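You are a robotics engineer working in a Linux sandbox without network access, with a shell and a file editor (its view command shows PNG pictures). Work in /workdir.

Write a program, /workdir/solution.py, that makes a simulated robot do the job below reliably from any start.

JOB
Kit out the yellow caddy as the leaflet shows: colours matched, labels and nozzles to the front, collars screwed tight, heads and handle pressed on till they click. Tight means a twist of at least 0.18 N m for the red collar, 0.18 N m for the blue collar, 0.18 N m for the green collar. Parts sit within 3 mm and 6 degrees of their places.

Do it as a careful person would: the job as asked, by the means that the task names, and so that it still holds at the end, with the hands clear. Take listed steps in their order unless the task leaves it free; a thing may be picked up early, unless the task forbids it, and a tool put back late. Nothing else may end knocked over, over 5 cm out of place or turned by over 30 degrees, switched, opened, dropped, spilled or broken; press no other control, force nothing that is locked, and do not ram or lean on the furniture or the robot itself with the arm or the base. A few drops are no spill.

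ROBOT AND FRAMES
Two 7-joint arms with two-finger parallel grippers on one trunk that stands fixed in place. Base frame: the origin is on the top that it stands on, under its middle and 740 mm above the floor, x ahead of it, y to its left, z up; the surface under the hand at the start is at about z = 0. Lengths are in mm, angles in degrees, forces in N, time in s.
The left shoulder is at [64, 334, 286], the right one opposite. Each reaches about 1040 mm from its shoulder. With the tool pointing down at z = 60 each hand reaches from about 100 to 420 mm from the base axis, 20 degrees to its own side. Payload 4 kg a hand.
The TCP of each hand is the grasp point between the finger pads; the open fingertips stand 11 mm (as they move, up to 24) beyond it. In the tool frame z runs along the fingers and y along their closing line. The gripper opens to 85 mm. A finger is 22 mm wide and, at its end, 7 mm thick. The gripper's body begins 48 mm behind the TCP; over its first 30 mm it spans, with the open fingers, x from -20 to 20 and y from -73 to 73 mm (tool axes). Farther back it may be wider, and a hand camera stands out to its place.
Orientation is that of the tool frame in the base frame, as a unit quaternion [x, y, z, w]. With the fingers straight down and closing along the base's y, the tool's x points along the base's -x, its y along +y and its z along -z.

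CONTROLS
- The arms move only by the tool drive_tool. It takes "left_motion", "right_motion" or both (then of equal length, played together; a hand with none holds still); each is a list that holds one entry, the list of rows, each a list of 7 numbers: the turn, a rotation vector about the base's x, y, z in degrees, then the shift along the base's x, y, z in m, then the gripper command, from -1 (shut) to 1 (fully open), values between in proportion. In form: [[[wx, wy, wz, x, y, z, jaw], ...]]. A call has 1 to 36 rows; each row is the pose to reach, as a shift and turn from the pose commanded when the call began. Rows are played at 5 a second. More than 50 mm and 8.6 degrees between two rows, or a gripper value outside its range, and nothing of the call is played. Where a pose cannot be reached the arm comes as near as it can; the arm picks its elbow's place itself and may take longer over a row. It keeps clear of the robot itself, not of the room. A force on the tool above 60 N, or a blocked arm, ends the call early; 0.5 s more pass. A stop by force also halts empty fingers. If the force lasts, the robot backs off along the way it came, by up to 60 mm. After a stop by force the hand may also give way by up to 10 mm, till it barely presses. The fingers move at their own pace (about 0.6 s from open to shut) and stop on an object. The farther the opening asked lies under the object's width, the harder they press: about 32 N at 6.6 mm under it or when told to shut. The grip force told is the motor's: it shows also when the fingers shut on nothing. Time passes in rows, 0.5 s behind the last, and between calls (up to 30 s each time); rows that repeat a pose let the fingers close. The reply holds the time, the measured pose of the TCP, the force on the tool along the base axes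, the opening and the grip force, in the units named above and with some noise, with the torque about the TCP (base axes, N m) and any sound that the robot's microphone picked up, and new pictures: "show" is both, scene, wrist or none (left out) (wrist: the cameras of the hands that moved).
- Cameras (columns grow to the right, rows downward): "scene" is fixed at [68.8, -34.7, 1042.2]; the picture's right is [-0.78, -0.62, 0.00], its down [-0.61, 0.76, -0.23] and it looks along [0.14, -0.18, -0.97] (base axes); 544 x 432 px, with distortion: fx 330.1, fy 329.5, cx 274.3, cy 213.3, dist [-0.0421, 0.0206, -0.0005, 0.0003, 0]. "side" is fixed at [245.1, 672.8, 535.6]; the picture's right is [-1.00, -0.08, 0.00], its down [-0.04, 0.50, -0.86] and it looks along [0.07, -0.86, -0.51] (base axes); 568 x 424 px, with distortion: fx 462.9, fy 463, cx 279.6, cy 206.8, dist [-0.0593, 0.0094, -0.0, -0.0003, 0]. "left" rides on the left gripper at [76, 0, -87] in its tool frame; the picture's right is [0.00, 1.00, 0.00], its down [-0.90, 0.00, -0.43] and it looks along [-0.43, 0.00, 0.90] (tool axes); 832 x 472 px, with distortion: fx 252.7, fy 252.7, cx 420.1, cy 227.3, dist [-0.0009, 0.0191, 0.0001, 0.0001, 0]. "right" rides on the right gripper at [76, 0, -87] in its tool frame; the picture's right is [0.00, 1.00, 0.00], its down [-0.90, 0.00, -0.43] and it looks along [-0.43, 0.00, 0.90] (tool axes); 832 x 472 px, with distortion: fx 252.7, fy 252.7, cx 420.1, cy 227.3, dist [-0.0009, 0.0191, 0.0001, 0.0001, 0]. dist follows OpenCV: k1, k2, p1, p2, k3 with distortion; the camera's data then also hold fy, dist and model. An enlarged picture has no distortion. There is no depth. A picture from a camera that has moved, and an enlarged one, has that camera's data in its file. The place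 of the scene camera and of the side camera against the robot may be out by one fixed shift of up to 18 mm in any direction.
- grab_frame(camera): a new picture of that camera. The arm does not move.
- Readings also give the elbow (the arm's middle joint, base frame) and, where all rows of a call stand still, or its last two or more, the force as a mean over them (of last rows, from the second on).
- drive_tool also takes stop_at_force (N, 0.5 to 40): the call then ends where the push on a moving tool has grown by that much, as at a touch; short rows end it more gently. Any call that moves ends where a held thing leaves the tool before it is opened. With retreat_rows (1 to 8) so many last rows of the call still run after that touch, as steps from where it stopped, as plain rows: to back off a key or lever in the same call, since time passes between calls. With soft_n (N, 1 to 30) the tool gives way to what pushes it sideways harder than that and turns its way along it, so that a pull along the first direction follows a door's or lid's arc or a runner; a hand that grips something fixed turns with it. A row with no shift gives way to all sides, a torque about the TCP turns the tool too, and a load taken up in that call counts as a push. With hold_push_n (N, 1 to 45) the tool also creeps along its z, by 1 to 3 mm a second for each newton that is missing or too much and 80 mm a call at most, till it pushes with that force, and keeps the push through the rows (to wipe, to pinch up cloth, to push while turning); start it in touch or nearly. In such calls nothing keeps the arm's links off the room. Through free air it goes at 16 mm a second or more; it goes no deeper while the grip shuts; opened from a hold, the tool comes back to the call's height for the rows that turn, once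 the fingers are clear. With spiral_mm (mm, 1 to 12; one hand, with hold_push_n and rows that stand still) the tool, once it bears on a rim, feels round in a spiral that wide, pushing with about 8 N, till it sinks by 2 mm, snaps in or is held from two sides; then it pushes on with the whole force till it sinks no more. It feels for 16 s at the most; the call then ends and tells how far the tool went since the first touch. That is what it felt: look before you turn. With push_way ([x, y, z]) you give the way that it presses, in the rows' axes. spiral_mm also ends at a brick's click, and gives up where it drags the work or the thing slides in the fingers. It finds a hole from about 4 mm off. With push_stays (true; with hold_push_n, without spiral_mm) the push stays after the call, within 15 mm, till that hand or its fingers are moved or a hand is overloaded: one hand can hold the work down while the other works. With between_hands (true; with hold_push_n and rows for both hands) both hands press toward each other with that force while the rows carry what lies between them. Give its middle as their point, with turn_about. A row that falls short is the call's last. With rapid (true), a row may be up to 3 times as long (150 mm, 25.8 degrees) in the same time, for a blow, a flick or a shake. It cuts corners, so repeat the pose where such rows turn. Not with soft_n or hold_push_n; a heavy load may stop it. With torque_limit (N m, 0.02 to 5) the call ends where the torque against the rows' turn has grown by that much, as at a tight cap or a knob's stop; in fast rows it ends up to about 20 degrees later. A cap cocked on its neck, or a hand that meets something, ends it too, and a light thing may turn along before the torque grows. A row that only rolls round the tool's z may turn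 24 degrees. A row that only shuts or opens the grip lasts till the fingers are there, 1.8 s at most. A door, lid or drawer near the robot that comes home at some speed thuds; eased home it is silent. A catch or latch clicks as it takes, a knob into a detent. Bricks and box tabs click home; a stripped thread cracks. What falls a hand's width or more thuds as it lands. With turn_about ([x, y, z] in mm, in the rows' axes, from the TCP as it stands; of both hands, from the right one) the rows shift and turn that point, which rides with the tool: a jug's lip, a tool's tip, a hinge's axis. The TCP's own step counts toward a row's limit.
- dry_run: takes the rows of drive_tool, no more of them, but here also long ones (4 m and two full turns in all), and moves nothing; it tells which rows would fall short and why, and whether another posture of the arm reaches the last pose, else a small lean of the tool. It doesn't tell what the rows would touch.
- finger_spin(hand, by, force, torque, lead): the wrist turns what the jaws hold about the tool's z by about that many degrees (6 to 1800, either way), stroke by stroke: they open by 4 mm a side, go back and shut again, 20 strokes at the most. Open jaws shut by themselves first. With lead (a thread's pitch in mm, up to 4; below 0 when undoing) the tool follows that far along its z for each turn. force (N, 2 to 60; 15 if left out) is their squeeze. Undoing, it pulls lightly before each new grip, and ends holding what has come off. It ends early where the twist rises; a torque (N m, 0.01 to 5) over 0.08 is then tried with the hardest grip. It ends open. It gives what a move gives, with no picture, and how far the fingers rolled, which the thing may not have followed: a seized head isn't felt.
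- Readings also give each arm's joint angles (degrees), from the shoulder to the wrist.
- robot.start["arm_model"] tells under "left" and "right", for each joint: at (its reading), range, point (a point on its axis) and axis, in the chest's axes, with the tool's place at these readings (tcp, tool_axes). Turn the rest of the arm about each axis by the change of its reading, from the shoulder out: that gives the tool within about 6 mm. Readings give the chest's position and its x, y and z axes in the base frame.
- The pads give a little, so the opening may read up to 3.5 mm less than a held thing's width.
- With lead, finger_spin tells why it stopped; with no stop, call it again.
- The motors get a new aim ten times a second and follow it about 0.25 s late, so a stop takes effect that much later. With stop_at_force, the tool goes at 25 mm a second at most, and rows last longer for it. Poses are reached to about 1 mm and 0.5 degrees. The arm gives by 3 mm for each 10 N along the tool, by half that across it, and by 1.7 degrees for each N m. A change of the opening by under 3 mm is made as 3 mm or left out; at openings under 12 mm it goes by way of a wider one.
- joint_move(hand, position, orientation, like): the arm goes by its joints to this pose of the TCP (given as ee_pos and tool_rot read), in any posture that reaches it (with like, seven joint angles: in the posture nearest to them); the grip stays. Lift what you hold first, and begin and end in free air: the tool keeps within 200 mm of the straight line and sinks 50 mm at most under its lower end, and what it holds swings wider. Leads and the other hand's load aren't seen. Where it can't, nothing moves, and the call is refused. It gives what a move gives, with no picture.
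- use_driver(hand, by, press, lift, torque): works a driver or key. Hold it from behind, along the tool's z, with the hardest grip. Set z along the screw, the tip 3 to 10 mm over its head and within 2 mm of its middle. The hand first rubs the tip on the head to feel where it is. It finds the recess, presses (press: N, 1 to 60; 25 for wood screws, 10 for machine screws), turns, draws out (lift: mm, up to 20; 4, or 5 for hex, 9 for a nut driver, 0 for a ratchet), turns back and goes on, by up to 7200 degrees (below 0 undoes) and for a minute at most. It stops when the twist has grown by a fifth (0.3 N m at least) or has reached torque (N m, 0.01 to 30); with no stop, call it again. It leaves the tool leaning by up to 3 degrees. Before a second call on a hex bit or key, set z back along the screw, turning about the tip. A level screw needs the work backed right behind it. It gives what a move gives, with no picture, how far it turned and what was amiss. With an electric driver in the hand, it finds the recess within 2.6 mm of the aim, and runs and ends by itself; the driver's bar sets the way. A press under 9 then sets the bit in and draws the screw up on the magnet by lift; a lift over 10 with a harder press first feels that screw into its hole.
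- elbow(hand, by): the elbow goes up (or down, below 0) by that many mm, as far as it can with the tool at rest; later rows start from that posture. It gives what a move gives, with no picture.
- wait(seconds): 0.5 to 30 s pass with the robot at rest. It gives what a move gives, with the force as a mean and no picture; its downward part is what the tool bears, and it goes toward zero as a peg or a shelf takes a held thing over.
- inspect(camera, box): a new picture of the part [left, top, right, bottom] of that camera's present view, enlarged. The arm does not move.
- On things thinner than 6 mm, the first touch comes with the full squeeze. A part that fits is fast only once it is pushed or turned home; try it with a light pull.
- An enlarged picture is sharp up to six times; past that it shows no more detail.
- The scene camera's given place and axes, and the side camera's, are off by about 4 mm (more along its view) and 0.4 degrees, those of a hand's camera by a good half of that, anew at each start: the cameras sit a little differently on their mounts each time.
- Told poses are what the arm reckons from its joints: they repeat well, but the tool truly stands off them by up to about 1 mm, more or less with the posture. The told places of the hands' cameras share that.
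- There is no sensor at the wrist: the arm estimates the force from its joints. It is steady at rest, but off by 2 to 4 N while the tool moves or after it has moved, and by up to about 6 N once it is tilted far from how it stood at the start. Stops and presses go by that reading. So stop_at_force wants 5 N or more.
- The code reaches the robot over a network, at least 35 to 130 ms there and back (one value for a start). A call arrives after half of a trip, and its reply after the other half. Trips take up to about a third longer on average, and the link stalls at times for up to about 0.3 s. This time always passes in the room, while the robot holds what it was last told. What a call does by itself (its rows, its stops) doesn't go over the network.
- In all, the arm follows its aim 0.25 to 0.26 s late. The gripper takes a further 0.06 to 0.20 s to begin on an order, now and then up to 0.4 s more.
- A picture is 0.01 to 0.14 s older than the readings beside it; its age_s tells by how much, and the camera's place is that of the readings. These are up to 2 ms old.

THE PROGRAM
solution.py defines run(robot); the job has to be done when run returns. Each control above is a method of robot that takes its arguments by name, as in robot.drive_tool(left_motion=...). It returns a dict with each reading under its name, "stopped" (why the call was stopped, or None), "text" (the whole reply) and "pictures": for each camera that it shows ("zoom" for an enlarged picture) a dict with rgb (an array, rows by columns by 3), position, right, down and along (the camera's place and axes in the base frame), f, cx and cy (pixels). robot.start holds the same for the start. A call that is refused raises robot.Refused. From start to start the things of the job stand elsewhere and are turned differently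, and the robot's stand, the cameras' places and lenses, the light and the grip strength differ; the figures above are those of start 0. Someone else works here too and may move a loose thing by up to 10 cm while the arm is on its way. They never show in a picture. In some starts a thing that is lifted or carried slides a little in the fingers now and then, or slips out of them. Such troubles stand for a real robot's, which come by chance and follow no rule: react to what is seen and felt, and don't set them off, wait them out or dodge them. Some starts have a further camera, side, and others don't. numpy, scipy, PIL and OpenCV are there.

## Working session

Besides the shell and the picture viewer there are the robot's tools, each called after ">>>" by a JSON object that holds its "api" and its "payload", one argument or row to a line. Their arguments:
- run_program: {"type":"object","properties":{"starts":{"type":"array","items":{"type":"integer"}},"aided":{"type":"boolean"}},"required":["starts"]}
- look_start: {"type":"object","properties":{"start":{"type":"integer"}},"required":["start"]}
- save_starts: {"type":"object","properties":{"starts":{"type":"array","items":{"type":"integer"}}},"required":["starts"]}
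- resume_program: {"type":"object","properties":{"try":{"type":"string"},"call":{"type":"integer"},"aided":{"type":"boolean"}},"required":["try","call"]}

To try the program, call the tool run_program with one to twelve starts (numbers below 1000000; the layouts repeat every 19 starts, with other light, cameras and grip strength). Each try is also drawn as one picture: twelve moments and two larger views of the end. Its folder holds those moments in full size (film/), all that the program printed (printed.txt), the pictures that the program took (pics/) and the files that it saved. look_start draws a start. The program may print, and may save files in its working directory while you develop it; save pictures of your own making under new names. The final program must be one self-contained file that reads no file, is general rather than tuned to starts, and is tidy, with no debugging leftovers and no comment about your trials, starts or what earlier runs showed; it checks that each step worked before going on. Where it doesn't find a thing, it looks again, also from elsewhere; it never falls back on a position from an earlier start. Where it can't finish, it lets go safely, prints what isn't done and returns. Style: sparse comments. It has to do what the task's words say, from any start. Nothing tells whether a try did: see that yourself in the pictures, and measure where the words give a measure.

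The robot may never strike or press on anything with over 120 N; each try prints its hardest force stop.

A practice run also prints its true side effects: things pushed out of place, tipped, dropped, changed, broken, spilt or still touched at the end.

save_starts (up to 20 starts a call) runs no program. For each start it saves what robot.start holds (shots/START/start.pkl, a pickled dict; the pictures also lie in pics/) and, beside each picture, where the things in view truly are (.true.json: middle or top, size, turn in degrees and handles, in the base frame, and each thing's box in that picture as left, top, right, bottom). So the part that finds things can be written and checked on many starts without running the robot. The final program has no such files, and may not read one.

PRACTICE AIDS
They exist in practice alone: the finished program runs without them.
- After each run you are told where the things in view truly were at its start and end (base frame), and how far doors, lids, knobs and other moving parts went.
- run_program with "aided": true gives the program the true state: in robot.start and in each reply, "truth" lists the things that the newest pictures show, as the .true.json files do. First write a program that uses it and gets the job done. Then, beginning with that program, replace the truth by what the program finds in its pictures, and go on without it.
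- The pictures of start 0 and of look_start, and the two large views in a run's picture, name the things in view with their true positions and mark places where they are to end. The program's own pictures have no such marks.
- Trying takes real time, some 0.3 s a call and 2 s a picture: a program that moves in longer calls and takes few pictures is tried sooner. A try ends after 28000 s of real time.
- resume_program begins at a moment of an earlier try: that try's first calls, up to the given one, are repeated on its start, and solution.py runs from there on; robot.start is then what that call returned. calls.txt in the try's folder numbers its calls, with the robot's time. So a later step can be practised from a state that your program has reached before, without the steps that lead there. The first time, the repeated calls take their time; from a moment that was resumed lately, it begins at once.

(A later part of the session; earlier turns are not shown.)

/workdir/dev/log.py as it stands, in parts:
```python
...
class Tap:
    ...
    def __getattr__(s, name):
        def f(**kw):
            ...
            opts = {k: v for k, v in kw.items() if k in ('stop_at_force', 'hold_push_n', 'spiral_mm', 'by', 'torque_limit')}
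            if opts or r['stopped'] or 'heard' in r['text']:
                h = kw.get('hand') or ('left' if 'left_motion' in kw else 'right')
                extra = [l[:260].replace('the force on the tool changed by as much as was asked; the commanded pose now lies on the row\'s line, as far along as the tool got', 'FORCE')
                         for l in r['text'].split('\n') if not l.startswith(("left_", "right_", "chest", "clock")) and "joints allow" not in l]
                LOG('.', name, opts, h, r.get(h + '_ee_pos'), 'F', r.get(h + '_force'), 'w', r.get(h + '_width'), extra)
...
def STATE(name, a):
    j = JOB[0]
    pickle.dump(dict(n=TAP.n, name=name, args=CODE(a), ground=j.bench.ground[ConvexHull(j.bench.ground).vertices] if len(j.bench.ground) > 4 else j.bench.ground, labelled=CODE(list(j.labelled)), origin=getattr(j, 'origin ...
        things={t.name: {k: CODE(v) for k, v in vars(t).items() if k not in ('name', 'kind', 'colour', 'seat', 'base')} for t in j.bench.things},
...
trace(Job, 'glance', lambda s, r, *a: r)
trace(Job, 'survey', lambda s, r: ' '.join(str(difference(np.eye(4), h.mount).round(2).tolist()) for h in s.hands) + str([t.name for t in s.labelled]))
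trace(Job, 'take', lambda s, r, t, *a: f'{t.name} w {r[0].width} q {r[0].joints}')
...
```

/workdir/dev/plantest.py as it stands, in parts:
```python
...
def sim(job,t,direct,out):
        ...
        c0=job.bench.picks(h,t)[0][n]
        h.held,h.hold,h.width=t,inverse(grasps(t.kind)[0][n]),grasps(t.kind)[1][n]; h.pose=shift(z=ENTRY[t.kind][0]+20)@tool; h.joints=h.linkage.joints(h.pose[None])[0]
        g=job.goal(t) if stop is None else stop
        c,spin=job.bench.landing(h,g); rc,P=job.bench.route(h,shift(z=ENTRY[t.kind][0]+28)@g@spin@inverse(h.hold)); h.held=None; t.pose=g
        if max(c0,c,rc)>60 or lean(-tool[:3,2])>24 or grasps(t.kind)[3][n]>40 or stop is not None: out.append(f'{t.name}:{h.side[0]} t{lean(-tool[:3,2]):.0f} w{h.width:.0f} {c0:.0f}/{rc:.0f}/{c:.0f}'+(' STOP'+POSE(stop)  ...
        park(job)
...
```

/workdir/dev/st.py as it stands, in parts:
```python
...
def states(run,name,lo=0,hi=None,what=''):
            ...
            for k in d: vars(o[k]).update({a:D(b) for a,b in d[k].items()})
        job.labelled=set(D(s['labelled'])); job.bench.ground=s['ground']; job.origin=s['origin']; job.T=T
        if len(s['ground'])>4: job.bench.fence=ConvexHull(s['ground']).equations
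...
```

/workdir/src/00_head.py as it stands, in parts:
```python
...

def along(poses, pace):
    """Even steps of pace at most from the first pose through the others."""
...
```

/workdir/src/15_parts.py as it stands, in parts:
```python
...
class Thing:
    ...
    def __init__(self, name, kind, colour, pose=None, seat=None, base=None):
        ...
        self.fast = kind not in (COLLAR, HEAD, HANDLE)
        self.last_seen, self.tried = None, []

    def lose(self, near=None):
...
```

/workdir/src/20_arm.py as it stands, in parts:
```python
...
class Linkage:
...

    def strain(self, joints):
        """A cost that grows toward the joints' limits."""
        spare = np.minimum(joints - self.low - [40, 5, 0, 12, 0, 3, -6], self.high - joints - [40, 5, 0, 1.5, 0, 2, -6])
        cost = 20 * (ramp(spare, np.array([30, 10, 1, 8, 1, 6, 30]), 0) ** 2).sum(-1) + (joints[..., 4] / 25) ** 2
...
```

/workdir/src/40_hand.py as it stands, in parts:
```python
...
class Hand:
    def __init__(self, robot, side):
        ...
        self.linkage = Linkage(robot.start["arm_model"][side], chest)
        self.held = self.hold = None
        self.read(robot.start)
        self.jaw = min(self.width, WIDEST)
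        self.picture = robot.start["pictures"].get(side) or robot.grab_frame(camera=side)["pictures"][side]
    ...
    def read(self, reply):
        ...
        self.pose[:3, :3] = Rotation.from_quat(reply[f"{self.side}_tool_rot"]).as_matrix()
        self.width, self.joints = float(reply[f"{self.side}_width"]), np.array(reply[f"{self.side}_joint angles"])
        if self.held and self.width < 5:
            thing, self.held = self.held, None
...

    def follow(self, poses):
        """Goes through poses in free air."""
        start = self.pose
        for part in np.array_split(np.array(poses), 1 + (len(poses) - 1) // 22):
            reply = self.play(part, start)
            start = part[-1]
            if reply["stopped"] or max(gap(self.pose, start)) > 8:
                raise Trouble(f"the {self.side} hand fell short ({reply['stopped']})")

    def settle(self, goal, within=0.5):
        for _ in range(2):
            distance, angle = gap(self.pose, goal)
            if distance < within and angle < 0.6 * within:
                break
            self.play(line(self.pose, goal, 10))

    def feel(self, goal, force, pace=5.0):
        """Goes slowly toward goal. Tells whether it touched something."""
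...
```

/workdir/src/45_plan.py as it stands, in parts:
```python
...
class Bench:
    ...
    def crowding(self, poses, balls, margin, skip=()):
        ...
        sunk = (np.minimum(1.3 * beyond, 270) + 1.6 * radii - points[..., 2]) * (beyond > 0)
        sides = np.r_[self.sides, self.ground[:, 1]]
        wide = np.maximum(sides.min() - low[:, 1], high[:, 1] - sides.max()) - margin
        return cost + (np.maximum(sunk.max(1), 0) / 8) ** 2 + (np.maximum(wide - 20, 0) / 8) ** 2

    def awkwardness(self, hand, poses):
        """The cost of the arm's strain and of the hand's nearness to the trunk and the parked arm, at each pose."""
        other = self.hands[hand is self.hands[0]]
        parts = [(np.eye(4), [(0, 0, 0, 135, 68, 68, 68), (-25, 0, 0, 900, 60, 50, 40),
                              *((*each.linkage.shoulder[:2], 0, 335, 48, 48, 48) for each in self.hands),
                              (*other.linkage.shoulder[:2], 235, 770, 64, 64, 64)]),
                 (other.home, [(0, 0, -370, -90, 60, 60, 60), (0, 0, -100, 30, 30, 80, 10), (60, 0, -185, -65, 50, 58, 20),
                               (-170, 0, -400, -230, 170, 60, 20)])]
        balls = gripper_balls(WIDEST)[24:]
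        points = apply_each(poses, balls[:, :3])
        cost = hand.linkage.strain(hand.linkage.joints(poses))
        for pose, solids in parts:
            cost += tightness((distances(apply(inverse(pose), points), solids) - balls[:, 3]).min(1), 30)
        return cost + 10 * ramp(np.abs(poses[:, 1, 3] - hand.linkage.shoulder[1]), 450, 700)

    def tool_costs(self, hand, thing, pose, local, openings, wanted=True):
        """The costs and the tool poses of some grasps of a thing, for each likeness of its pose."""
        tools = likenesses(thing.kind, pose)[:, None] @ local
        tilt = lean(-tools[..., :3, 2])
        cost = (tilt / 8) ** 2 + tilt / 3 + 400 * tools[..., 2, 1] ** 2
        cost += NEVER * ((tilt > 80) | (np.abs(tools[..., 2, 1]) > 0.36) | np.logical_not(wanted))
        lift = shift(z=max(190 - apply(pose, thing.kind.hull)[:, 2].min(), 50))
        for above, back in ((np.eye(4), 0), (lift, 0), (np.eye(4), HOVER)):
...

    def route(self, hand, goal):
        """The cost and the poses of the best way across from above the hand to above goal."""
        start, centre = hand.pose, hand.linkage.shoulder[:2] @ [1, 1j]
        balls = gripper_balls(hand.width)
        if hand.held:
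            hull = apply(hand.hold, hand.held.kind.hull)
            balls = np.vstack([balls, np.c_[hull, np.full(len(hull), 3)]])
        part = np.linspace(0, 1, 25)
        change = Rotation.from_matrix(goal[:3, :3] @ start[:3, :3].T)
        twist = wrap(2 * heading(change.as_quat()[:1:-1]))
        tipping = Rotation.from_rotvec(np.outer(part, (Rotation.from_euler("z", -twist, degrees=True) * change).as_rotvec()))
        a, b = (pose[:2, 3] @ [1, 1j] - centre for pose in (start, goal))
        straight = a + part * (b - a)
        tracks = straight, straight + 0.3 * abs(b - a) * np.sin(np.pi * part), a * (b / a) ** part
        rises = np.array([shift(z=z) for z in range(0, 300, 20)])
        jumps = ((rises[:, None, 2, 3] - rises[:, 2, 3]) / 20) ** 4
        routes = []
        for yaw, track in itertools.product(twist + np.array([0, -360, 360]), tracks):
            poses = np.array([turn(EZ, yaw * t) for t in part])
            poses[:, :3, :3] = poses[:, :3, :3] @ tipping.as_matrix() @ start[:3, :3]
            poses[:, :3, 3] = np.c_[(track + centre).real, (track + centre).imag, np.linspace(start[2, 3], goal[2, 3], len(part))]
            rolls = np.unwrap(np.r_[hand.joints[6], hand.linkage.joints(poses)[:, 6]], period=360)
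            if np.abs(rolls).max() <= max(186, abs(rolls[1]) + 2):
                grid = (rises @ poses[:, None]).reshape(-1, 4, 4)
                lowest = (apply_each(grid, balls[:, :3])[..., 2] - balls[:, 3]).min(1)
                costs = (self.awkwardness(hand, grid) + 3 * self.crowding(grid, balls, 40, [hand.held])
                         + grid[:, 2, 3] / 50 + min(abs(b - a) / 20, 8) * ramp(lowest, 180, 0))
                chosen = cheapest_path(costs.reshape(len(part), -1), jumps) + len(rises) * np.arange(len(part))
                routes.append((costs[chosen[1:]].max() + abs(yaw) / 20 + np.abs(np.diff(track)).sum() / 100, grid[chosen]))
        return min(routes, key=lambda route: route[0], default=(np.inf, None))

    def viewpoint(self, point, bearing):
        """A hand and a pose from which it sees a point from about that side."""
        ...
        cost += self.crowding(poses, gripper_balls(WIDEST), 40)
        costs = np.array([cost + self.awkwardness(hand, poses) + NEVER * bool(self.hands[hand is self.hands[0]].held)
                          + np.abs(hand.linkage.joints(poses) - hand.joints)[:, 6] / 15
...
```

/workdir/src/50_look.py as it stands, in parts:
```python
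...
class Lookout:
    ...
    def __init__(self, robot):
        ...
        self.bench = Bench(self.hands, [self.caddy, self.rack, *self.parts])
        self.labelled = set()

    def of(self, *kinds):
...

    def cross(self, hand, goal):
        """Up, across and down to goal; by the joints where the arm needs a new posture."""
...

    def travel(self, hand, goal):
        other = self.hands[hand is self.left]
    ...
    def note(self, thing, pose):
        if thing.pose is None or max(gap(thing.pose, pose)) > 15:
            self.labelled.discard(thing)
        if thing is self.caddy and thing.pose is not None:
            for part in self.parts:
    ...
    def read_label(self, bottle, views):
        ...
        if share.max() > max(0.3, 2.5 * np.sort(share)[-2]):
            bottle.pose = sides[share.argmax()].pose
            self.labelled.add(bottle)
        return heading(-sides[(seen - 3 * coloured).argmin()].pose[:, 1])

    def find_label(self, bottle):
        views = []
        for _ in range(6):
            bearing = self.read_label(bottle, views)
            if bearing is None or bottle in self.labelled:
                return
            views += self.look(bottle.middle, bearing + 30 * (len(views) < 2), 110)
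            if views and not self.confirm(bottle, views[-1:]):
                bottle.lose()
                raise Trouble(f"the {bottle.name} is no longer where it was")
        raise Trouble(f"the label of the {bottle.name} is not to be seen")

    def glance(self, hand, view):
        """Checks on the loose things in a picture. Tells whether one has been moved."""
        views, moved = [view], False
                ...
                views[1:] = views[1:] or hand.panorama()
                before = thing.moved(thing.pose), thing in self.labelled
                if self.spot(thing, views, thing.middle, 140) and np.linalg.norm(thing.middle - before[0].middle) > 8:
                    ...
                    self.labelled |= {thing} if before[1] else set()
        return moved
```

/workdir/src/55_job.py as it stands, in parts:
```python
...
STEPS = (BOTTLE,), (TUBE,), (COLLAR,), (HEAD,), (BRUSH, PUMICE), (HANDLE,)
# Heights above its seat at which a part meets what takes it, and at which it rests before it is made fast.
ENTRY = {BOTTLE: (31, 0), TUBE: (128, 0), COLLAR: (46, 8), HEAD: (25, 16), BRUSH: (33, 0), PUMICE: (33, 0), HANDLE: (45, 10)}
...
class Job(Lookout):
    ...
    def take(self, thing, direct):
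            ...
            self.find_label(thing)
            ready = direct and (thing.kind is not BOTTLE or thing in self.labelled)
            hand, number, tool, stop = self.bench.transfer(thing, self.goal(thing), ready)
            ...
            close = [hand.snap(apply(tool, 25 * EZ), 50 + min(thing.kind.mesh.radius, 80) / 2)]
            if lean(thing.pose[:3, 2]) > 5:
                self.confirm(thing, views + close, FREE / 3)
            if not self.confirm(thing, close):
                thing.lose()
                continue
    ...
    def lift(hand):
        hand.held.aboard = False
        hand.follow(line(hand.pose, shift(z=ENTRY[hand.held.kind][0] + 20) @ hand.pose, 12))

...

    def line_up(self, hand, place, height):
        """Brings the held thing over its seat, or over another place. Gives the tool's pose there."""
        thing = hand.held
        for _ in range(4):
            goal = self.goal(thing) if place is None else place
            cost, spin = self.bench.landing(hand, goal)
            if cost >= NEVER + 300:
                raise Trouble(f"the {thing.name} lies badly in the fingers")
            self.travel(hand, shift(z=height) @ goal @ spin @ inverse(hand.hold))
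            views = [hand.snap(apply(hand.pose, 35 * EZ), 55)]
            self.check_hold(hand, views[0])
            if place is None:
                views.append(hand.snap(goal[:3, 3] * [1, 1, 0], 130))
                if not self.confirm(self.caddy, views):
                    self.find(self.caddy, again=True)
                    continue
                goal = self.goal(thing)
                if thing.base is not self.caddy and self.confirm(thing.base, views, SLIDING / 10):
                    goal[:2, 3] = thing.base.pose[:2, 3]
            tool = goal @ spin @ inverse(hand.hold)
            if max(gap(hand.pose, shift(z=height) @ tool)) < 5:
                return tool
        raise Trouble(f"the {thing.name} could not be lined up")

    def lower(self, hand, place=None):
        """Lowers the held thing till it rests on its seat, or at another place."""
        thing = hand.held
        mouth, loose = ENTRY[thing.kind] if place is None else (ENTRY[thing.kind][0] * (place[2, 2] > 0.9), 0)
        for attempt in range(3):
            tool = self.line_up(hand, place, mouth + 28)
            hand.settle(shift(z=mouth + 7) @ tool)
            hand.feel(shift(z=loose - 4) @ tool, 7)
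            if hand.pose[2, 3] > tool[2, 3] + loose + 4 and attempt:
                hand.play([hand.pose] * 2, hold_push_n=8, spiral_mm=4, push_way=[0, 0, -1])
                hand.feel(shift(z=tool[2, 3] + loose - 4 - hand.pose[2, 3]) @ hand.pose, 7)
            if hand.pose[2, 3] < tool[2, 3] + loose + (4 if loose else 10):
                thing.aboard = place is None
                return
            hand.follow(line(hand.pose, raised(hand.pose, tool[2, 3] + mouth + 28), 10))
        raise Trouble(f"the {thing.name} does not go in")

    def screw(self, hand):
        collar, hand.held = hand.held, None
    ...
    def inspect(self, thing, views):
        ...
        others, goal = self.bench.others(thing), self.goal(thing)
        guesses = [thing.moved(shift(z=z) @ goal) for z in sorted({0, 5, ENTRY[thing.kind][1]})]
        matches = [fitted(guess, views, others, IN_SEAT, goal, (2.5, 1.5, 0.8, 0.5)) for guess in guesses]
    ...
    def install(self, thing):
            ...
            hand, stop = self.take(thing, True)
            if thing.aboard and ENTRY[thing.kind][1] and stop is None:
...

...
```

```bash
cd /workdir && sed -i 's/"hardest","stops so"))\]/"hardest","stops so")) and "joints allow" not in l]/' tools/q.py; python3 tools/q.py 014_start0 246 250 300; tools/lg.sh 014_start0 466 575 "route|swing|glance False" | cut -c1-130 | head -40
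```

```text
246 r drive ( 180 -349 248 | 6 37 ) q -23 11 -27 121 6 86 -1 el 131 -367 699 w 35.6
247 r drive ( 208 -276 346 | 147 37 ) q 28 -29 -34 126 22 80 85 el -121 -432 652 w 35.6
248 r drive ( 224 -242 348 | -148 37 ) q 68 -50 2 133 24 66 143 el -57 -628 558 w 35.6 the right upper arm leant on something, up to 53 N stopped in row 11 (right hand): the arm was blocked (upper arm on something outside); the commanded pose is now the measured one
249 r drive ( 350 -246 231 | 126 37 ) q 27 13 -30 124 44 69 43 el 143 -295 697 w 35.6
250 r drive ( 423 -249 100 | 75 37 ) q 22 45 -16 97 35 75 18 el 336 -222 584 w 35.6
466 .  {'feel': 7} right [152.4, 127.0, 29.8] F [0.0, -0.9, -0.9] w 75.2 ['hardest press of base, trunk or arm so far: 37 N', 'sto
468 install ======== green head done=False cpu 5
468 transfer green head right (157 129 22|-150 45) w 73.0/85.0 c 0
471 confirm green head True at [139.7 123.9 16.3] yaw -169 lean 90.8 ERR [1.7 0.9 4.3] 115.4 (tilt 90) sup 0.72
471 confirm green head True at [139.7 123.9 16.3] yaw -169 lean 90.8 ERR [1.7 0.9 4.3] 115.3 (tilt 90) sup 0.72
471 transfer green head right (157 133 21|-153 46) w 73.0/85.0 c 0
473 confirm green head True at [139.8 123.8 15.5] yaw -167 lean 90.9 ERR [1.8 0.8 3.5] 116.9 (tilt 90) sup 0.74
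473 confirm green head True at [139.8 123.8 15.5] yaw -167 lean 90.9 ERR [1.8 0.8 3.5] 116.9 (tilt 90) sup 0.74
474 .  {'feel': 12} right [156.9, 132.6, 19.1] F [-1.4, 1.6, -1.0] w 85.3 ['hardest press of base, trunk or arm so far: 37 N', 'st
475 take green head w 74.1 q [38.2 93.1 -83.4 59.4 46.1 98. 108.6]
479 check_hold green head at [243.4 -149.7 220.7] yaw -88 lean 2.1 ERR [0.4 2.3 0.7] -0.1 (tilt 2) sup 0.74 [0.6 -0. 1. 0.2 -2.1 -
480 confirm caddy False at [288.5 -55.6 27.6] yaw -88 lean 0.0 ERR [0.5 0.4 -1.4] 0.0 sup 0.15
488 spot caddy False at [288.5 -55.6 27.6] yaw -88 lean 0.0 ERR [0.5 0.4 -1.4] 0.0 sup 0.24
492 spot caddy False at [288.5 -55.6 27.6] yaw -88 lean 0.0 ERR [0.5 0.4 -1.4] 0.0 sup 0.19
500 spot caddy False at [288.5 -55.6 27.6] yaw -88 lean 0.0 ERR [0.5 0.4 -1.4] 0.0 sup 0.15
504 spot caddy False at [288.5 -55.6 27.6] yaw -88 lean 0.0 ERR [0.5 0.4 -1.4] 0.0 sup 0.30
512 spot caddy False at [288.5 -55.6 27.6] yaw -88 lean 0.0 ERR [0.5 0.4 -1.4] 0.0 sup 0.28
516 spot caddy False at [288.5 -55.6 27.6] yaw -88 lean 0.0 ERR [0.5 0.4 -1.4] 0.0 sup 0.17
524 spot caddy False at [288.5 -55.6 27.6] yaw -88 lean 0.0 ERR [0.5 0.4 -1.4] 0.0 sup 0.30
528 spot caddy False at [288.5 -55.6 27.6] yaw -88 lean 0.0 ERR [0.5 0.4 -1.4] 0.0 sup 0.26
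536 spot caddy False at [288.5 -55.6 27.6] yaw -88 lean 0.0 ERR [0.5 0.4 -1.4] 0.0 sup 0.15
541 spot caddy False at [288.5 -55.6 27.6] yaw -88 lean 0.0 ERR [0.5 0.4 -1.4] 0.0 sup 0.13
550 spot caddy False at [288.5 -55.6 27.6] yaw -88 lean 0.0 ERR [0.5 0.4 -1.4] 0.0 sup 0.09
554 spot caddy False at [288.5 -55.6 27.6] yaw -88 lean 0.0 ERR [0.5 0.4 -1.4] 0.0 sup 0.06
562 spot caddy False at [288.5 -55.6 27.6] yaw -88 lean 0.0 ERR [0.5 0.4 -1.4] 0.0 sup 0.06
566 spot caddy False at [288.5 -55.6 27.6] yaw -88 lean 0.0 ERR [0.5 0.4 -1.4] 0.0 sup 0.08
566 !! Setback: the caddy is nowhere to be seen
568 check_hold green head at [139.3 124. 43.5] yaw -173 lean 90.8 ERR [4.3 1. 13.5] 155.9 (tilt 55) sup 0.37 [0. -0. 0. 0. -0. 0.]
571 .  {'feel': 7} right [159.4, 133.2, 23.8] F [0.1, -1.4, 1.3] w 67.6 ['hardest press of base, trunk or arm so far: 37 N', 'stop
574 !! Setback: the right hand fell short (None)
574 transfer green head left (158 133 23|-153 46) w 73.0/85.0 c 0
575 !! Setback: the right hand fell short (None)
```

```bash
cd /workdir && export OMP_NUM_THREADS=1 OPENBLAS_NUM_THREADS=1 && cat > /tmp/t4.py <<'E'
exec(open('/workdir/dev/st.py').read())
ims=[]
for job,a,n in states('014_start0','confirm',480):
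    t,V=a[:2]
    for v in V: ims.append(draw(v,[(t.kind.mesh,t.pose)])); p=probe(t,v,job.bench.others(t),2); print(p and len(p.points))
sheet(ims,2,sc=.7)
for run in ('014_start15','014_start0'):
  o=[]
  for job,a,n in states(run,'confirm',0,480,'caddy'):
    t,V=a[:2]; o.append('%d:%d/%.2f'%(n,sum(len(p.points) for v in V if (p:=probe(t,v,job.bench.others(t),2))),support(t,V,job.bench.others(t))))
  print(*o)
E
python3 /tmp/t4.py
```

```text
None
38
48:652/0.69 56:1398/0.68 75:641/0.69 83:1365/0.74 95:571/0.81 102:848/0.78 106:1721/0.58 118:1315/0.56 126:1376/0.69 137:1067/0.77 145:1155/0.76 158:621/0.70 166:874/0.63 180:1198/0.75 188:1284/0.74 201:1088/0.65 219:1058/0.60 236:1203/0.68 252:679/0.68 267:661/0.71 283:985/0.70 295:647/0.71 301:677/0.70 317:1018/0.68
57:1455/0.62 64:1884/0.72 78:716/0.66 86:1117/0.66 100:732/0.68 108:1024/0.68 114:1711/0.58 126:1125/0.66 144:1325/0.71 162:527/0.73 165:519/0.75 173:730/0.70 187:1070/0.75 193:1071/0.77 202:871/0.69 205:884/0.69 213:1210/0.67 227:991/0.68 235:1107/0.64 271:716/0.73 290:1224/0.64 307:1203/0.66 320:778/0.66 334:604/0.67 342:845/0.64 353:457/0.74 359:426/0.75 367:428/0.75 393:706/0.63 410:1121/0.62 429:1427/0.72 432:1244/0.74 442:1675/0.73 480:38/0.08
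```

View /tmp/a.png

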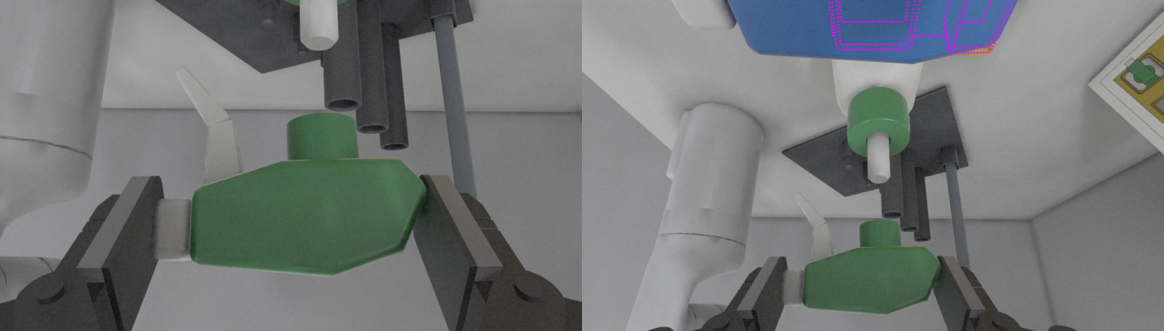

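```bash
cd /workdir && export OMP_NUM_THREADS=1 OPENBLAS_NUM_THREADS=1 && PYTHONPATH=tools python3 - <<'E'
from ed import *
F('00')
R("def along(",'''def tipping(pose):
    """A tool pose's turn away from pointing down, as a rotation vector, and its yaw without that turn."""
    tip = unit(np.cross(pose[:3, 2], EZ)) * lean(-pose[:3, 2])
    return tip, heading((turn(-tip) @ pose)[:, 0])


def along(''')
F('20')
R('''    def strain(self''','''    def elbows(self, joints):
        swing, bow = np.radians(joints * self.signs)[:, :2].T
        return self.shoulder + self.lengths[0] * np.c_[np.sin(bow) * np.cos(swing), np.sin(bow) * np.sin(swing), np.cos(bow)]

    def strain(self''')
R("self.low - [40, 5, 0, 12, 0, 3, -6]","self.low - [40, 98, 0, 12, 0, 3, -6]")
R('"""A cost that grows toward the joints\' limits."""','"""A cost that grows toward the joints\' limits and as the upper arm leans back."""')
F('40')
R("        self.held = self.hold = None\n","        self.held = self.hold = None\n        self.snags = []\n")
R('''        self.width, self.joints = float(reply[f"{self.side}_width"]), np.array(reply[f"{self.side}_joint angles"])
''','''        self.width, self.joints, self.elbow = (np.array(reply[f"{self.side}_{name}"]) for name in ("width", "joint angles", "elbow"))
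''')
B("    def follow(","    def settle",'''    def follow(self, poses):
        """Goes through poses in free air, keeping the elbow up."""
        start = self.pose
        for part in np.array_split(np.array(poses), 1 + (len(poses) - 1) // 18):
            stopped, start = self.play(part, start)["stopped"], part[-1]
            if not stopped:
                self.raise_elbow()
            if stopped or max(gap(self.pose, start)) > 8:
                self.snags.append(self.pose)
                raise Trouble(f"the {self.side} hand fell short" + (f" ({stopped})" if stopped else ""))

    def raise_elbow(self):
        sag = self.linkage.elbows(self.linkage.joints(self.pose[None]))[0] - self.elbow
        if np.linalg.norm(sag) > 70:
            self.read(self.robot.elbow(hand=self.side, by=float(sag[2] + 10)))

''')
F('45')
B("        sides = np.r_[self.sides","    def tool_costs",'''        return cost + (np.maximum(sunk.max(1), 0) / 8) ** 2

    def awkwardness(self, hand, poses):
        """The cost of the arm's strain and of its nearness to the trunk, the parked arm and the bench's ends."""
        other, joints = self.hands[hand is self.hands[0]], hand.linkage.joints(poses)
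        parts = [(np.eye(4), [(0, 0, 0, 135, 68, 68, 68), (-25, 0, 0, 900, 60, 50, 40),
                              *((*each.linkage.shoulder[:2], 0, 335, 48, 48, 48) for each in self.hands),
                              (*other.linkage.shoulder[:2], 235, 770, 64, 64, 64)]),
                 (other.home, [(0, 0, -370, -90, 60, 60, 60), (0, 0, -100, 30, 30, 80, 10), (60, 0, -185, -65, 50, 58, 20),
                               (-170, 0, -400, -230, 170, 60, 20)])]
        balls, elbows = gripper_balls(WIDEST)[24:], hand.linkage.elbows(joints)[:, None]
        points = apply_each(poses, balls[:, :3])
        points = np.hstack([points, elbows + np.array([[0], [0.33], [0.67]]) * (points[:, -1:] - elbows)])
        radii = np.r_[balls[:, 3], 55, 42, 42]
        cost = hand.linkage.strain(joints) + 10 * ramp(np.abs(poses[:, 1, 3] - hand.linkage.shoulder[1]), 450, 700)
        for pose, solids in parts:
            cost += tightness((distances(apply(inverse(pose), points), solids) - radii).min(1), 30)
        for snag in hand.snags:
            cost += 400 * ramp(np.linalg.norm((poses - snag) * [80, 80, 300, 1], axis=(1, 2)), 160, 30)
        sides = np.r_[self.sides, self.ground[:, 1], hand.home[1, 3] + [-60, 60]]
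        beyond = np.max([sides.min() - points[..., 1], points[..., 1] - sides.max(), -130 - points[..., 0]], axis=0) + radii
        return cost + (np.maximum(beyond.max(1) - 20, 0) / 4) ** 2

''')
B("    def route(","    def viewpoint",'''    def route(self, hand, goal):
        """The cost and the poses of the best way across from above the hand to above goal."""
        start, balls, part = hand.pose, gripper_balls(hand.width), np.linspace(0, 1, 25)
        if hand.held:
            hull = apply(hand.hold, hand.held.kind.hull)
            balls = np.vstack([balls, np.c_[hull, np.full(len(hull), 3)]])
        (tip, yaw), (last_tip, last_yaw) = tipping(start), tipping(goal)
        centre = hand.linkage.shoulder[:2] @ [1, 1j]
        a, b = (pose[:2, 3] @ [1, 1j] - centre for pose in (start, goal))
        straight = a + part * (b - a)
        tracks = centre + np.array([straight, straight + 0.3 * abs(b - a) * np.sin(np.pi * part), a * (b / a) ** part])
        rises = np.array([shift(z=z) for z in range(0, 300, 20)])
        jumps = ((rises[:, None, 2, 3] - rises[:, 2, 3]) / 20) ** 4
        routes = []
        for twist, track in itertools.product(wrap(last_yaw - yaw) + np.array([0, -360, 360]), tracks):
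            poses = np.array([shift(at.real, at.imag, z) @ turn(tip + t * (last_tip - tip)) @ pointing_down(0, 0, 0, yaw + t * twist)
                              for t, at, z in zip(part, track, np.linspace(start[2, 3], goal[2, 3], len(part)))])
            rolls = np.unwrap(np.r_[hand.joints[6], hand.linkage.joints(poses)[:, 6]], period=360)
            if np.abs(rolls).max() <= max(186, abs(rolls[1]) + 2):
                grid = (rises @ poses[:, None]).reshape(-1, 4, 4)
                lowest = (apply_each(grid, balls[:, :3])[..., 2] - balls[:, 3]).min(1)
                costs = (self.awkwardness(hand, grid) + 3 * self.crowding(grid, balls, 40, [hand.held])
                         + grid[:, 2, 3] / 50 + min(abs(b - a) / 20, 8) * ramp(lowest, 180, 0))
                chosen = cheapest_path(costs.reshape(len(part), -1), jumps) + len(rises) * np.arange(len(part))
                # A tight spot at either end has to be put up with.
                tight = costs[chosen] >= NEVER
                ends = np.logical_and.accumulate(tight) | np.logical_and.accumulate(tight[::-1])[::-1]
                cost = np.linalg.norm(costs[chosen][~ends], 4) + 150 * ends.sum() ** 2
                routes.append((cost + abs(twist) / 20 + np.abs(np.diff(track)).sum() / 100, grid[chosen]))
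        return min(routes, key=lambda route: route[0], default=(np.inf, None))

''')
R("NEVER * bool(self.hands[hand is self.hands[0]].held)","NEVER * bool(hand.held)")
F('15')
R("        self.last_seen, self.tried = None, []\n","        self.last_seen, self.label_seen, self.tried = None, None, []\n")
F('50')
R("        self.labelled = set()\n","")
B("    def cross(","    def travel",'''    def glide(self, hand, goal):
        """Up, across and down to goal. Tells whether there was a way."""
        cost, poses = self.bench.route(hand, goal)
        if cost < NEVER:
            hand.follow([*line(hand.pose, poses[0], 25), *along(poses, 35), *line(poses[-1], goal, 20)])
        return cost < NEVER

    def cross(self, hand, goal):
        """Goes to goal, if need be by way of the open air in front of the arm."""
        if not self.glide(hand, goal):
            before, after = (pointing_down(380, hand.linkage.shoulder[1] / 2, 480, tipping(pose)[1]) for pose in (hand.pose, goal))
            if self.glide(hand, before) or hand.pose[2, 3] > SKY and not hand.held:
                hand.swing(after)
            if not self.glide(hand, goal):
                hand.snags.append(goal)
                raise Trouble(f"there is no way for the {hand.side} hand")

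''')
R("            self.labelled.discard(thing)\n","            thing.label_seen = None\n")
R("""            bottle.pose = sides[share.argmax()].pose
            self.labelled.add(bottle)
""","""            bottle.pose, bottle.label_seen = sides[share.argmax()].pose, True
""")
B("    def find_label(","    def glance",'''    def find_label(self, bottle):
        views = []
        for aside in (30, 30, 0, -30):
            bearing = self.read_label(bottle, views)
            if bearing is None or bottle.label_seen is not None:
                return
            views += self.look(bottle.middle, bearing + aside, 110)
            if views and not self.confirm(bottle, views[-1:]):
                bottle.lose()
                raise Trouble(f"the {bottle.name} is no longer where it was")
        bottle.label_seen = False
        self.read_label(bottle, views)

''')
B("                before = thing.moved(thing.pose), thing in","        return moved",'''                before = copy.copy(thing)
                if self.spot(thing, views, thing.middle, 140) and np.linalg.norm(thing.middle - before.middle) > 8:
                    moved = True
                else:
                    vars(thing).update(vars(before))
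''')
F('55')
B("# Heights above","TWIST =",'''# Heights above its seat at which a part meets what takes it, has surely gone in, and rests before it is made fast.
MOUTH = {BOTTLE: 31, TUBE: 128, COLLAR: 46, HEAD: 25, BRUSH: 33, PUMICE: 33, HANDLE: 45}
INSIDE = {BOTTLE: 20, TUBE: 17, COLLAR: 13, HEAD: 20.5, BRUSH: 22, PUMICE: 22, HANDLE: 28}
LOOSE = {COLLAR: 8, HEAD: 16, HANDLE: 10}
''')
R("or thing in self.labelled)","or thing.label_seen)")
R('''            if lean(thing.pose[:3, 2]) > 5:
                self.confirm(thing, views + close, FREE / 3)
            if not self.confirm(thing, close):
''','''            if lean(thing.pose[:3, 2]) > 5:
                self.confirm(thing, views + close, FREE / 3)
            if not (self.inspect if thing.aboard else self.confirm)(thing, close):
''')
R("ENTRY[hand.held.kind][0] + 20","MOUTH[hand.held.kind] + 20")
B("    def line_up(","    def screw",'''    def line_up(self, hand, place, height):
        """Brings the held thing over its seat, or over another place. Gives the thing's pose there."""
        thing, sure = hand.held, place is not None
        for _ in range(4):
            goal = self.goal(thing) if place is None else place
            cost, spin = self.bench.landing(hand, goal)
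            if cost >= NEVER + 300 and place is None:
                raise Trouble(f"the {thing.name} lies badly in the fingers")
            self.travel(hand, shift(z=height) @ goal @ spin @ inverse(hand.hold))
            views = [hand.snap(apply(hand.pose, 35 * EZ), 55)]
            self.check_hold(hand, views[0])
            if place is None:
                views.append(hand.snap(goal[:3, 3] * [1, 1, 0.5], 130))
                sure |= self.confirm(self.caddy, views)
                goal = self.goal(thing)
                if thing.base is not self.caddy and self.confirm(thing.base, views, SLIDING / 10):
                    goal[:2, 3], sure = thing.base.pose[:2, 3], True
            if not sure:
                self.find(self.caddy, again=True)
                sure = True
            elif max(gap(hand.pose, shift(z=height) @ goal @ spin @ inverse(hand.hold))) < 5:
                return goal @ spin
        raise Trouble(f"the {thing.name} could not be lined up")

    def lower(self, hand, place=None):
        """Lowers the held thing till it rests on its seat, or at another place."""
        thing = hand.held
        mouth = MOUTH[thing.kind] * (place is None or place[2, 2] > 0.9)
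        loose = LOOSE.get(thing.kind, 0) * (place is None)
        for attempt in range(3):
            goal = self.line_up(hand, place, mouth + 28)
            tool = goal @ inverse(hand.hold)
            inside = tool[2, 3] + INSIDE[thing.kind]
            hand.settle(shift(z=mouth + 9) @ tool)
            hand.feel(shift(z=loose - 7) @ tool, 7)
            if hand.pose[2, 3] > inside and attempt:
                hand.play([hand.pose] * 2, hold_push_n=8, spiral_mm=4, push_way=[0, 0, -1])
                hand.feel(shift(z=tool[2, 3] + loose - 7 - hand.pose[2, 3]) @ hand.pose, 7)
            if hand.pose[2, 3] < inside:
                return self.note(thing, shift(z=loose) @ goal)
            hand.follow(line(hand.pose, raised(hand.pose, tool[2, 3] + mouth + 28), 10))
        raise Trouble(f"the {thing.name} does not go in")

''')
R("sorted({0, 5, ENTRY[thing.kind][1]})","sorted({0, 5, LOOSE.get(thing.kind, 0)})")
R("if thing.aboard and ENTRY[thing.kind][1] and stop is None:","if thing.aboard and thing.kind in LOOSE and stop is None:")
R("""            if not thing.aboard or (thing.kind is COLLAR and lean(-hand.pose[:3, 2]) > 3):
""","""            if not thing.aboard or lean(-hand.pose[:3, 2]) > {COLLAR: 3, HEAD: 25, HANDLE: 25}.get(thing.kind, 90):
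""")
R('''            if hand.pose[2, 3] < SKY - 10:
                self.attempt(hand.follow, line(hand.pose, raised(hand.pose, SKY), 15))
''','')
R("Puts down what a hand still holds and gets the hands clear.","Puts down what a hand still holds.")
F('/workdir/dev/log.py')
R("str([t.name for t in s.labelled])","str([t.name for t in s.parts if t.label_seen])")
R("labelled=CODE(list(j.labelled)), ","")
R("if opts or r['stopped']","if name == 'elbow': LOG('elbow', kw, r[kw['hand'] + '_joint angles'][2], r['stopped'])\n            elif opts or 'out of reach' in r['text'] or 'leant' in r['text'] or r['stopped']")
R('"chest", "clock"))','"chest", "clock", "hardest", "stops so"))')
F('/workdir/dev/st.py')
R("job.labelled=set(D(s['labelled'])); ","")
E
sed -i 's/ENTRY\[t.kind\]\[0\]/MOUTH[t.kind]/g' dev/plantest.py dev/pcase.py; sed -i 's/max(c0,c,rc)>60/max(c0,c,rc\/2)>60/' dev/plantest.py; grep -n "ENTRY\|labelled" src/*.py;  seq 0 18 | xargs -P2 -n1 python3 dev/plantest.py | grep :
```

```text
1 33s pumice block:l t30 w55 42/18/27
0 36s green collar:l t10 w36 331/60/15; red collar:r t23 w36 55/19/24; blue head:r t30 w72 74/19/38; green head:r t13 w72 308/28/12 STOP(410 -271 12|90 90); green head:r t45 w72 69/25/54; brush:l t30 w18 34/18/24
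3 34s red collar:l t15 w36 72/38/18; blue collar:r t23 w36 270/20/25; green head:r t11 w24 62/41/23
4 35s pumice block:l t45 w26 49/18/52 STOP(420 400 0|120 180)
5 32s pumice block:r t23 w26 63/36/125
7 34s pumice block:l t22 w55 172/33/19
11 34s pumice block:l t38 w55 54/21/37
12 31s red bottle:l t30 w54 34/16/25
13 30s blue collar:l t8 w36 62/31/12
14 31s blue collar:l t15 w36 83/46/18
15 32s blue head:r t12 w72 17/28/49 STOP(346 245 12|120 90); blue head:l t60 w72 112/28/31; pumice block:l t0 w55 15/28/97
16 36s red collar:l t23 w36 123/39/29; red head:r t7 w72 36/29/14 STOP(437 -235 12|120 90); red head:r t52 w72 97/26/47
```

```bash
cd /workdir && PYTHONPATH=tools python3 - <<'E'
from ed import *
F('55')
R("""        guesses = [thing.moved(shift(z=z) @ goal) for z in""","""        yaw = heading((inverse(goal) @ thing.pose)[:, 0])
        guesses = [thing.moved(goal @ upright(0, 0, z, yaw)) for z in""")
E
./build.sh dev && python3 -c "import solution"
```

```text
1735 solution.py
```

>>> {"api": "run_program", "payload": {
  "starts": [38,43,53,41],
  "aided": true
}}

```text
start 38: the program ran to its end; ended at 1145 s after 525 calls; force stops 0; side effects: none; picture: runs/015_start38/film.png
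truly, at the start (base frame, mm): cleaning caddy middle [288.0, -56.0, 29.0], turned -88.0 degrees; red-banded sprayer bottle middle [264.0, 165.0, 70.0], turned 107.0 degrees; dip tube middle [287.0, -316.0, 88.0], turned -59.0 degrees; blue-banded sprayer bottle middle [442.0, -36.0, 70.0], turned 81.0 degrees; dip tube middle [319.0, -371.0, 88.0], turned -59.0 degrees; green-banded sprayer bottle middle [128.0, 49.0, 70.0], turned 128.0 degrees; dip tube middle [352.0, -426.0, 88.0], turned -59.0 degrees; scrubbing brush middle [118.0, 258.0, 59.0], turned 175.0 degrees; pumice block middle [342.0, 180.0, 38.0], turned 169.0 degrees; red collar middle [192.0, -446.0, 19.0], turned -59.0 degrees; red trigger head middle [287.0, -464.0, 46.0], turned -59.0 degrees; blue collar middle [225.0, -501.0, 19.0], turned -59.0 degrees; blue trigger head middle [222.0, -354.0, 46.0], turned -59.0 degrees; green collar middle [159.0, -391.0, 19.0], turned -59.0 degrees; green trigger head middle [233.0, -398.0, 20.0], turned -104.0 degrees; caddy handle middle [389.0, -364.0, 125.0], turned -59.0 degrees
truly, at the end (base frame, mm): cleaning caddy middle [289.0, -56.0, 29.0], turned -88.0 degrees; red-banded sprayer bottle middle [248.0, 36.0, 82.0], turned -88.0 degrees; dip tube middle [248.0, 35.0, 103.0], turned -22.0 degrees; blue-banded sprayer bottle middle [250.0, -57.0, 82.0], turned -89.0 degrees; dip tube middle [251.0, -58.0, 103.0], turned 16.0 degrees; green-banded sprayer bottle middle [253.0, -149.0, 82.0], turned -89.0 degrees; dip tube middle [253.0, -149.0, 103.0], turned -15.0 degrees; pumice block middle [342.0, 180.0, 38.0], turned 169.0 degrees; red collar middle [248.0, 36.0, 146.0], turned 16.0 degrees; red trigger head middle [238.0, 35.0, 170.0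], turned -88.0 degrees; blue collar middle [250.0, -57.0, 146.0], turned 52.0 degrees; blue trigger head middle [241.0, -58.0, 169.0], turned -88.0 degrees; green collar middle [253.0, -149.0, 146.0], turned 108.0 degrees; green trigger head middle [420.0, -261.0, 12.0], turned 173.0 degrees; caddy handle middle [389.0, -364.0, 125.0], turned -59.0 degrees; caddy leaflet middle [601.0, -30.0, 133.0], turned -90.0 degrees
181: Setback: the left hand fell short
374: Setback: it found no way there; nothing moved
468: Setback: the green head does not go in
470: Setback: the right hand fell short (stopped in row 8 (right hand): the held thing left the tool; the commanded pose is now the measured one)
471: Setback: the green head slipped out
515: Setback: the right hand fell short
518: Setback: there is no way for the right hand
520: Setback: the right hand fell short
522: Setback: the right hand fell short
525: Setback: the right hand fell short
525: Not done: green head, brush, pumice block, handle

start 43: the program ran to its end; ended at 567 s after 247 calls; force stops 0; side effects: none; picture: runs/015_start43/film.png
truly, at the start (base frame, mm): cleaning caddy middle [236.0, 173.0, 29.0], turned 90.0 degrees; red-banded sprayer bottle middle [412.0, 503.0, 70.0], turned 39.0 degrees; dip tube middle [377.0, -63.0, 88.0], turned -84.0 degrees; blue-banded sprayer bottle middle [33.0, 175.0, 70.0], turned -33.0 degrees; dip tube middle [384.0, -126.0, 88.0], turned -84.0 degrees; green-banded sprayer bottle middle [389.0, 297.0, 70.0], turned 158.0 degrees; dip tube middle [391.0, -190.0, 88.0], turned -84.0 degrees; scrubbing brush middle [290.0, 455.0, 59.0], turned 170.0 degrees; pumice block middle [223.0, 417.0, 38.0], turned -105.0 degrees;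 red collar middle [237.0, -143.0, 19.0], turned -84.0 degrees; red trigger head middle [316.0, -198.0, 46.0], turned -84.0 degrees; blue collar middle [244.0, -207.0, 19.0], turned -84.0 degrees; blue trigger head middle [302.0, -71.0, 46.0], turned -84.0 degrees; green collar middle [226.0, -61.0, 19.0], turned 176.0 degrees; green trigger head middle [309.0, -135.0, 46.0], turned -84.0 degrees; caddy handle middle [450.0, -149.0, 125.0], turned -84.0 degrees
truly, at the end (base frame, mm): cleaning caddy middle [236.0, 173.0, 29.0], turned 90.0 degrees; red-banded sprayer bottle middle [273.0, 81.0, 82.0], turned 88.0 degrees; dip tube middle [275.0, 264.0, 103.0], turned -62.0 degrees; blue-banded sprayer bottle middle [273.0, 173.0, 82.0], turned 90.0 degrees; dip tube middle [274.0, 173.0, 103.0], turned -73.0 degrees; green-banded sprayer bottle middle [274.0, 265.0, 82.0], turned 89.0 degrees; dip tube middle [272.0, 81.0, 103.0], turned -41.0 degrees; scrubbing brush middle [290.0, 455.0, 59.0], turned 170.0 degrees; pumice block middle [223.0, 417.0, 38.0], turned -105.0 degrees; red collar middle [273.0, 81.0, 146.0], turned -85.0 degrees; red trigger head middle [316.0, -198.0, 46.0], turned -84.0 degrees; blue collar middle [267.0, -170.0, 19.0], turned -81.0 degrees; blue trigger head middle [302.0, -71.0, 46.0], turned -84.0 degrees; green collar middle [274.0, 265.0, 146.0], turned -127.0 degrees; green trigger head middle [309.0, -135.0, 46.0], turned -84.0 degrees; caddy handle middle [450.0, -149.0, 125.0], turned -84.0 degrees
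245: Setback: there is no room to take the blue collar
245: Setback: there is no room to take the blue collar
245: Setback: there is no room to take the blue collar
245: Setback: there is no room to take the blue collar
245: Setback: there is no room to take the blue collar
245: Setback: there is no room to take the blue collar
245: Setback: there is no room to take the blue collar
247: Not done: blue collar, red head, blue head, green head, brush, pumice block, handle

start 53: the program ran to its end; ended at 896 s after 413 calls; force stops 0; side effects: none; picture: runs/015_start53/film.png
truly, at the start (base frame, mm): cleaning caddy middle [292.0, -52.0, 29.0], turned -91.0 degrees; red-banded sprayer bottle middle [422.0, -13.0, 70.0], turned -110.0 degrees; dip tube middle [388.0, -304.0, 88.0], turned -93.0 degrees; blue-banded sprayer bottle middle [425.0, 309.0, 70.0], turned 12.0 degrees; dip tube middle [385.0, -368.0, 88.0], turned -93.0 degrees; green-banded sprayer bottle middle [421.0, 176.0, 70.0], turned -155.0 degrees; dip tube middle [381.0, -432.0, 88.0], turned -93.0 degrees; scrubbing brush middle [205.0, 254.0, 59.0], turned 97.0 degrees; pumice block middle [133.0, -97.0, 38.0], turned -120.0 degrees; red collar middle [219.0, -360.0, 19.0], turned 20.0 degrees; red trigger head middle [305.0, -428.0, 46.0], turned -93.0 degrees; blue collar middle [233.0, -423.0, 19.0], turned -93.0 degrees; blue trigger head middle [310.0, -271.0, 21.0], turned 87.0 degrees; green collar middle [241.0, -295.0, 19.0], turned -93.0 degrees; green trigger head middle [309.0, -364.0, 46.0], turned -93.0 degrees; caddy handle middle [446.0, -402.0, 125.0], turned -93.0 degrees
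truly, at the end (base frame, mm): cleaning caddy middle [291.0, -52.0, 29.0], turned -91.0 degrees; red-banded sprayer bottle middle [255.0, 41.0, 82.0], turned -91.0 degrees; dip tube middle [256.0, 41.0, 103.0], turned -47.0 degrees; blue-banded sprayer bottle middle [253.0, -52.0, 82.0], turned -90.0 degrees; dip tube middle [254.0, -52.0, 103.0], turned -37.0 degrees; green-banded sprayer bottle middle [251.0, -144.0, 82.0], turned -89.0 degrees; dip tube middle [250.0, -144.0, 103.0], turned -25.0 degrees; scrubbing brush middle [205.0, 254.0, 59.0], turned 97.0 degrees; pumice block middle [133.0, -97.0, 38.0], turned -120.0 degrees; red collar middle [255.0, 41.0, 146.0], turned 65.0 degrees; red trigger head middle [293.0, -470.0, 14.0], turned 75.0 degrees; blue collar middle [253.0, -52.0, 146.0], turned 25.0 degrees; blue trigger head middle [361.0, 239.0, 12.0], turned 53.0 degrees; green collar middle [251.0, -144.0, 146.0], turned -118.0 degrees; green trigger head middle [241.0, -144.0, 169.0], turned -89.0 degrees; caddy handle middle [446.0, -402.0, 125.0], turned -93.0 degrees
71: Setback: the green bottle slipped out
344: Setback: the red head does not go in
347: Setback: the right hand fell short
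388: Setback: the left hand fell short
390: Setback: the left hand fell short
392: Setback: the left hand fell short
394: Setback: the left hand fell short
396: Setback: the left hand fell short
398: Setback: the left hand fell short
400: Setback: the left hand fell short
402: Setback: the left hand fell short
404: Setback: the left hand fell short
406: Setback: the left hand fell short
408: Setback: the left hand fell short
410: Setback: the left hand fell short
412: Setback: the left hand fell short
413: Not done: red head, blue head, brush, pumice block, handle

start 41: the program ran to its end; ended at 980 s after 447 calls; force stops 0; side effects: none; picture: runs/015_start41/film.png
truly, at the start (base frame, mm): cleaning caddy middle [317.0, -81.0, 29.0], turned -88.0 degrees; red-banded sprayer bottle middle [394.0, 154.0, 70.0], turned 65.0 degrees; dip tube middle [332.0, -299.0, 88.0], turned -94.0 degrees; blue-banded sprayer bottle middle [156.0, 260.0, 70.0], turned 56.0 degrees; dip tube middle [327.0, -362.0, 88.0], turned -94.0 degrees; green-banded sprayer bottle middle [457.0, 18.0, 70.0], turned -56.0 degrees; dip tube middle [322.0, -426.0, 88.0], turned -94.0 degrees; scrubbing brush middle [443.0, 241.0, 59.0], turned 144.0 degrees; pumice block middle [292.0, 160.0, 38.0], turned 125.0 degrees; red collar middle [159.0, -352.0, 19.0], turned -128.0 degrees; red trigger head middle [247.0, -421.0, 46.0], turned -94.0 degrees; blue collar middle [175.0, -416.0, 19.0], turned -94.0 degrees; blue trigger head middle [256.0, -293.0, 46.0], turned -94.0 degrees; green collar middle [184.0, -288.0, 19.0], turned -94.0 degrees; green trigger head middle [252.0, -357.0, 46.0], turned -94.0 degrees; caddy handle middle [388.0, -397.0, 125.0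], turned -94.0 degrees
truly, at the end (base frame, mm): cleaning caddy middle [318.0, -81.0, 29.0], turned -88.0 degrees; red-banded sprayer bottle middle [276.0, 9.0, 82.0], turned -88.0 degrees; dip tube middle [276.0, 10.0, 103.0], turned -50.0 degrees; blue-banded sprayer bottle middle [281.0, -83.0, 82.0], turned -88.0 degrees; dip tube middle [281.0, -83.0, 103.0], turned -44.0 degrees; green-banded sprayer bottle middle [282.0, -173.0, 82.0], turned -89.0 degrees; dip tube middle [282.0, -174.0, 103.0], turned -48.0 degrees; scrubbing brush middle [356.0, 10.0, 71.0], turned 130.0 degrees; pumice block middle [361.0, -172.0, 50.0], turned 92.0 degrees; red collar middle [276.0, 9.0, 146.0], turned 175.0 degrees; red trigger head middle [266.0, 9.0, 170.0], turned -89.0 degrees; blue collar middle [281.0, -83.0, 146.0], turned 66.0 degrees; blue trigger head middle [271.0, -83.0, 169.0], turned -89.0 degrees; green collar middle [282.0, -173.0, 146.0], turned -64.0 degrees; green trigger head middle [272.0, -174.0, 169.0], turned -88.0 degrees; caddy handle middle [359.0, -80.0, 129.0], turned -88.0 degrees
300: Setback: the green head slipped out
447: The caddy is kitted out.
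```

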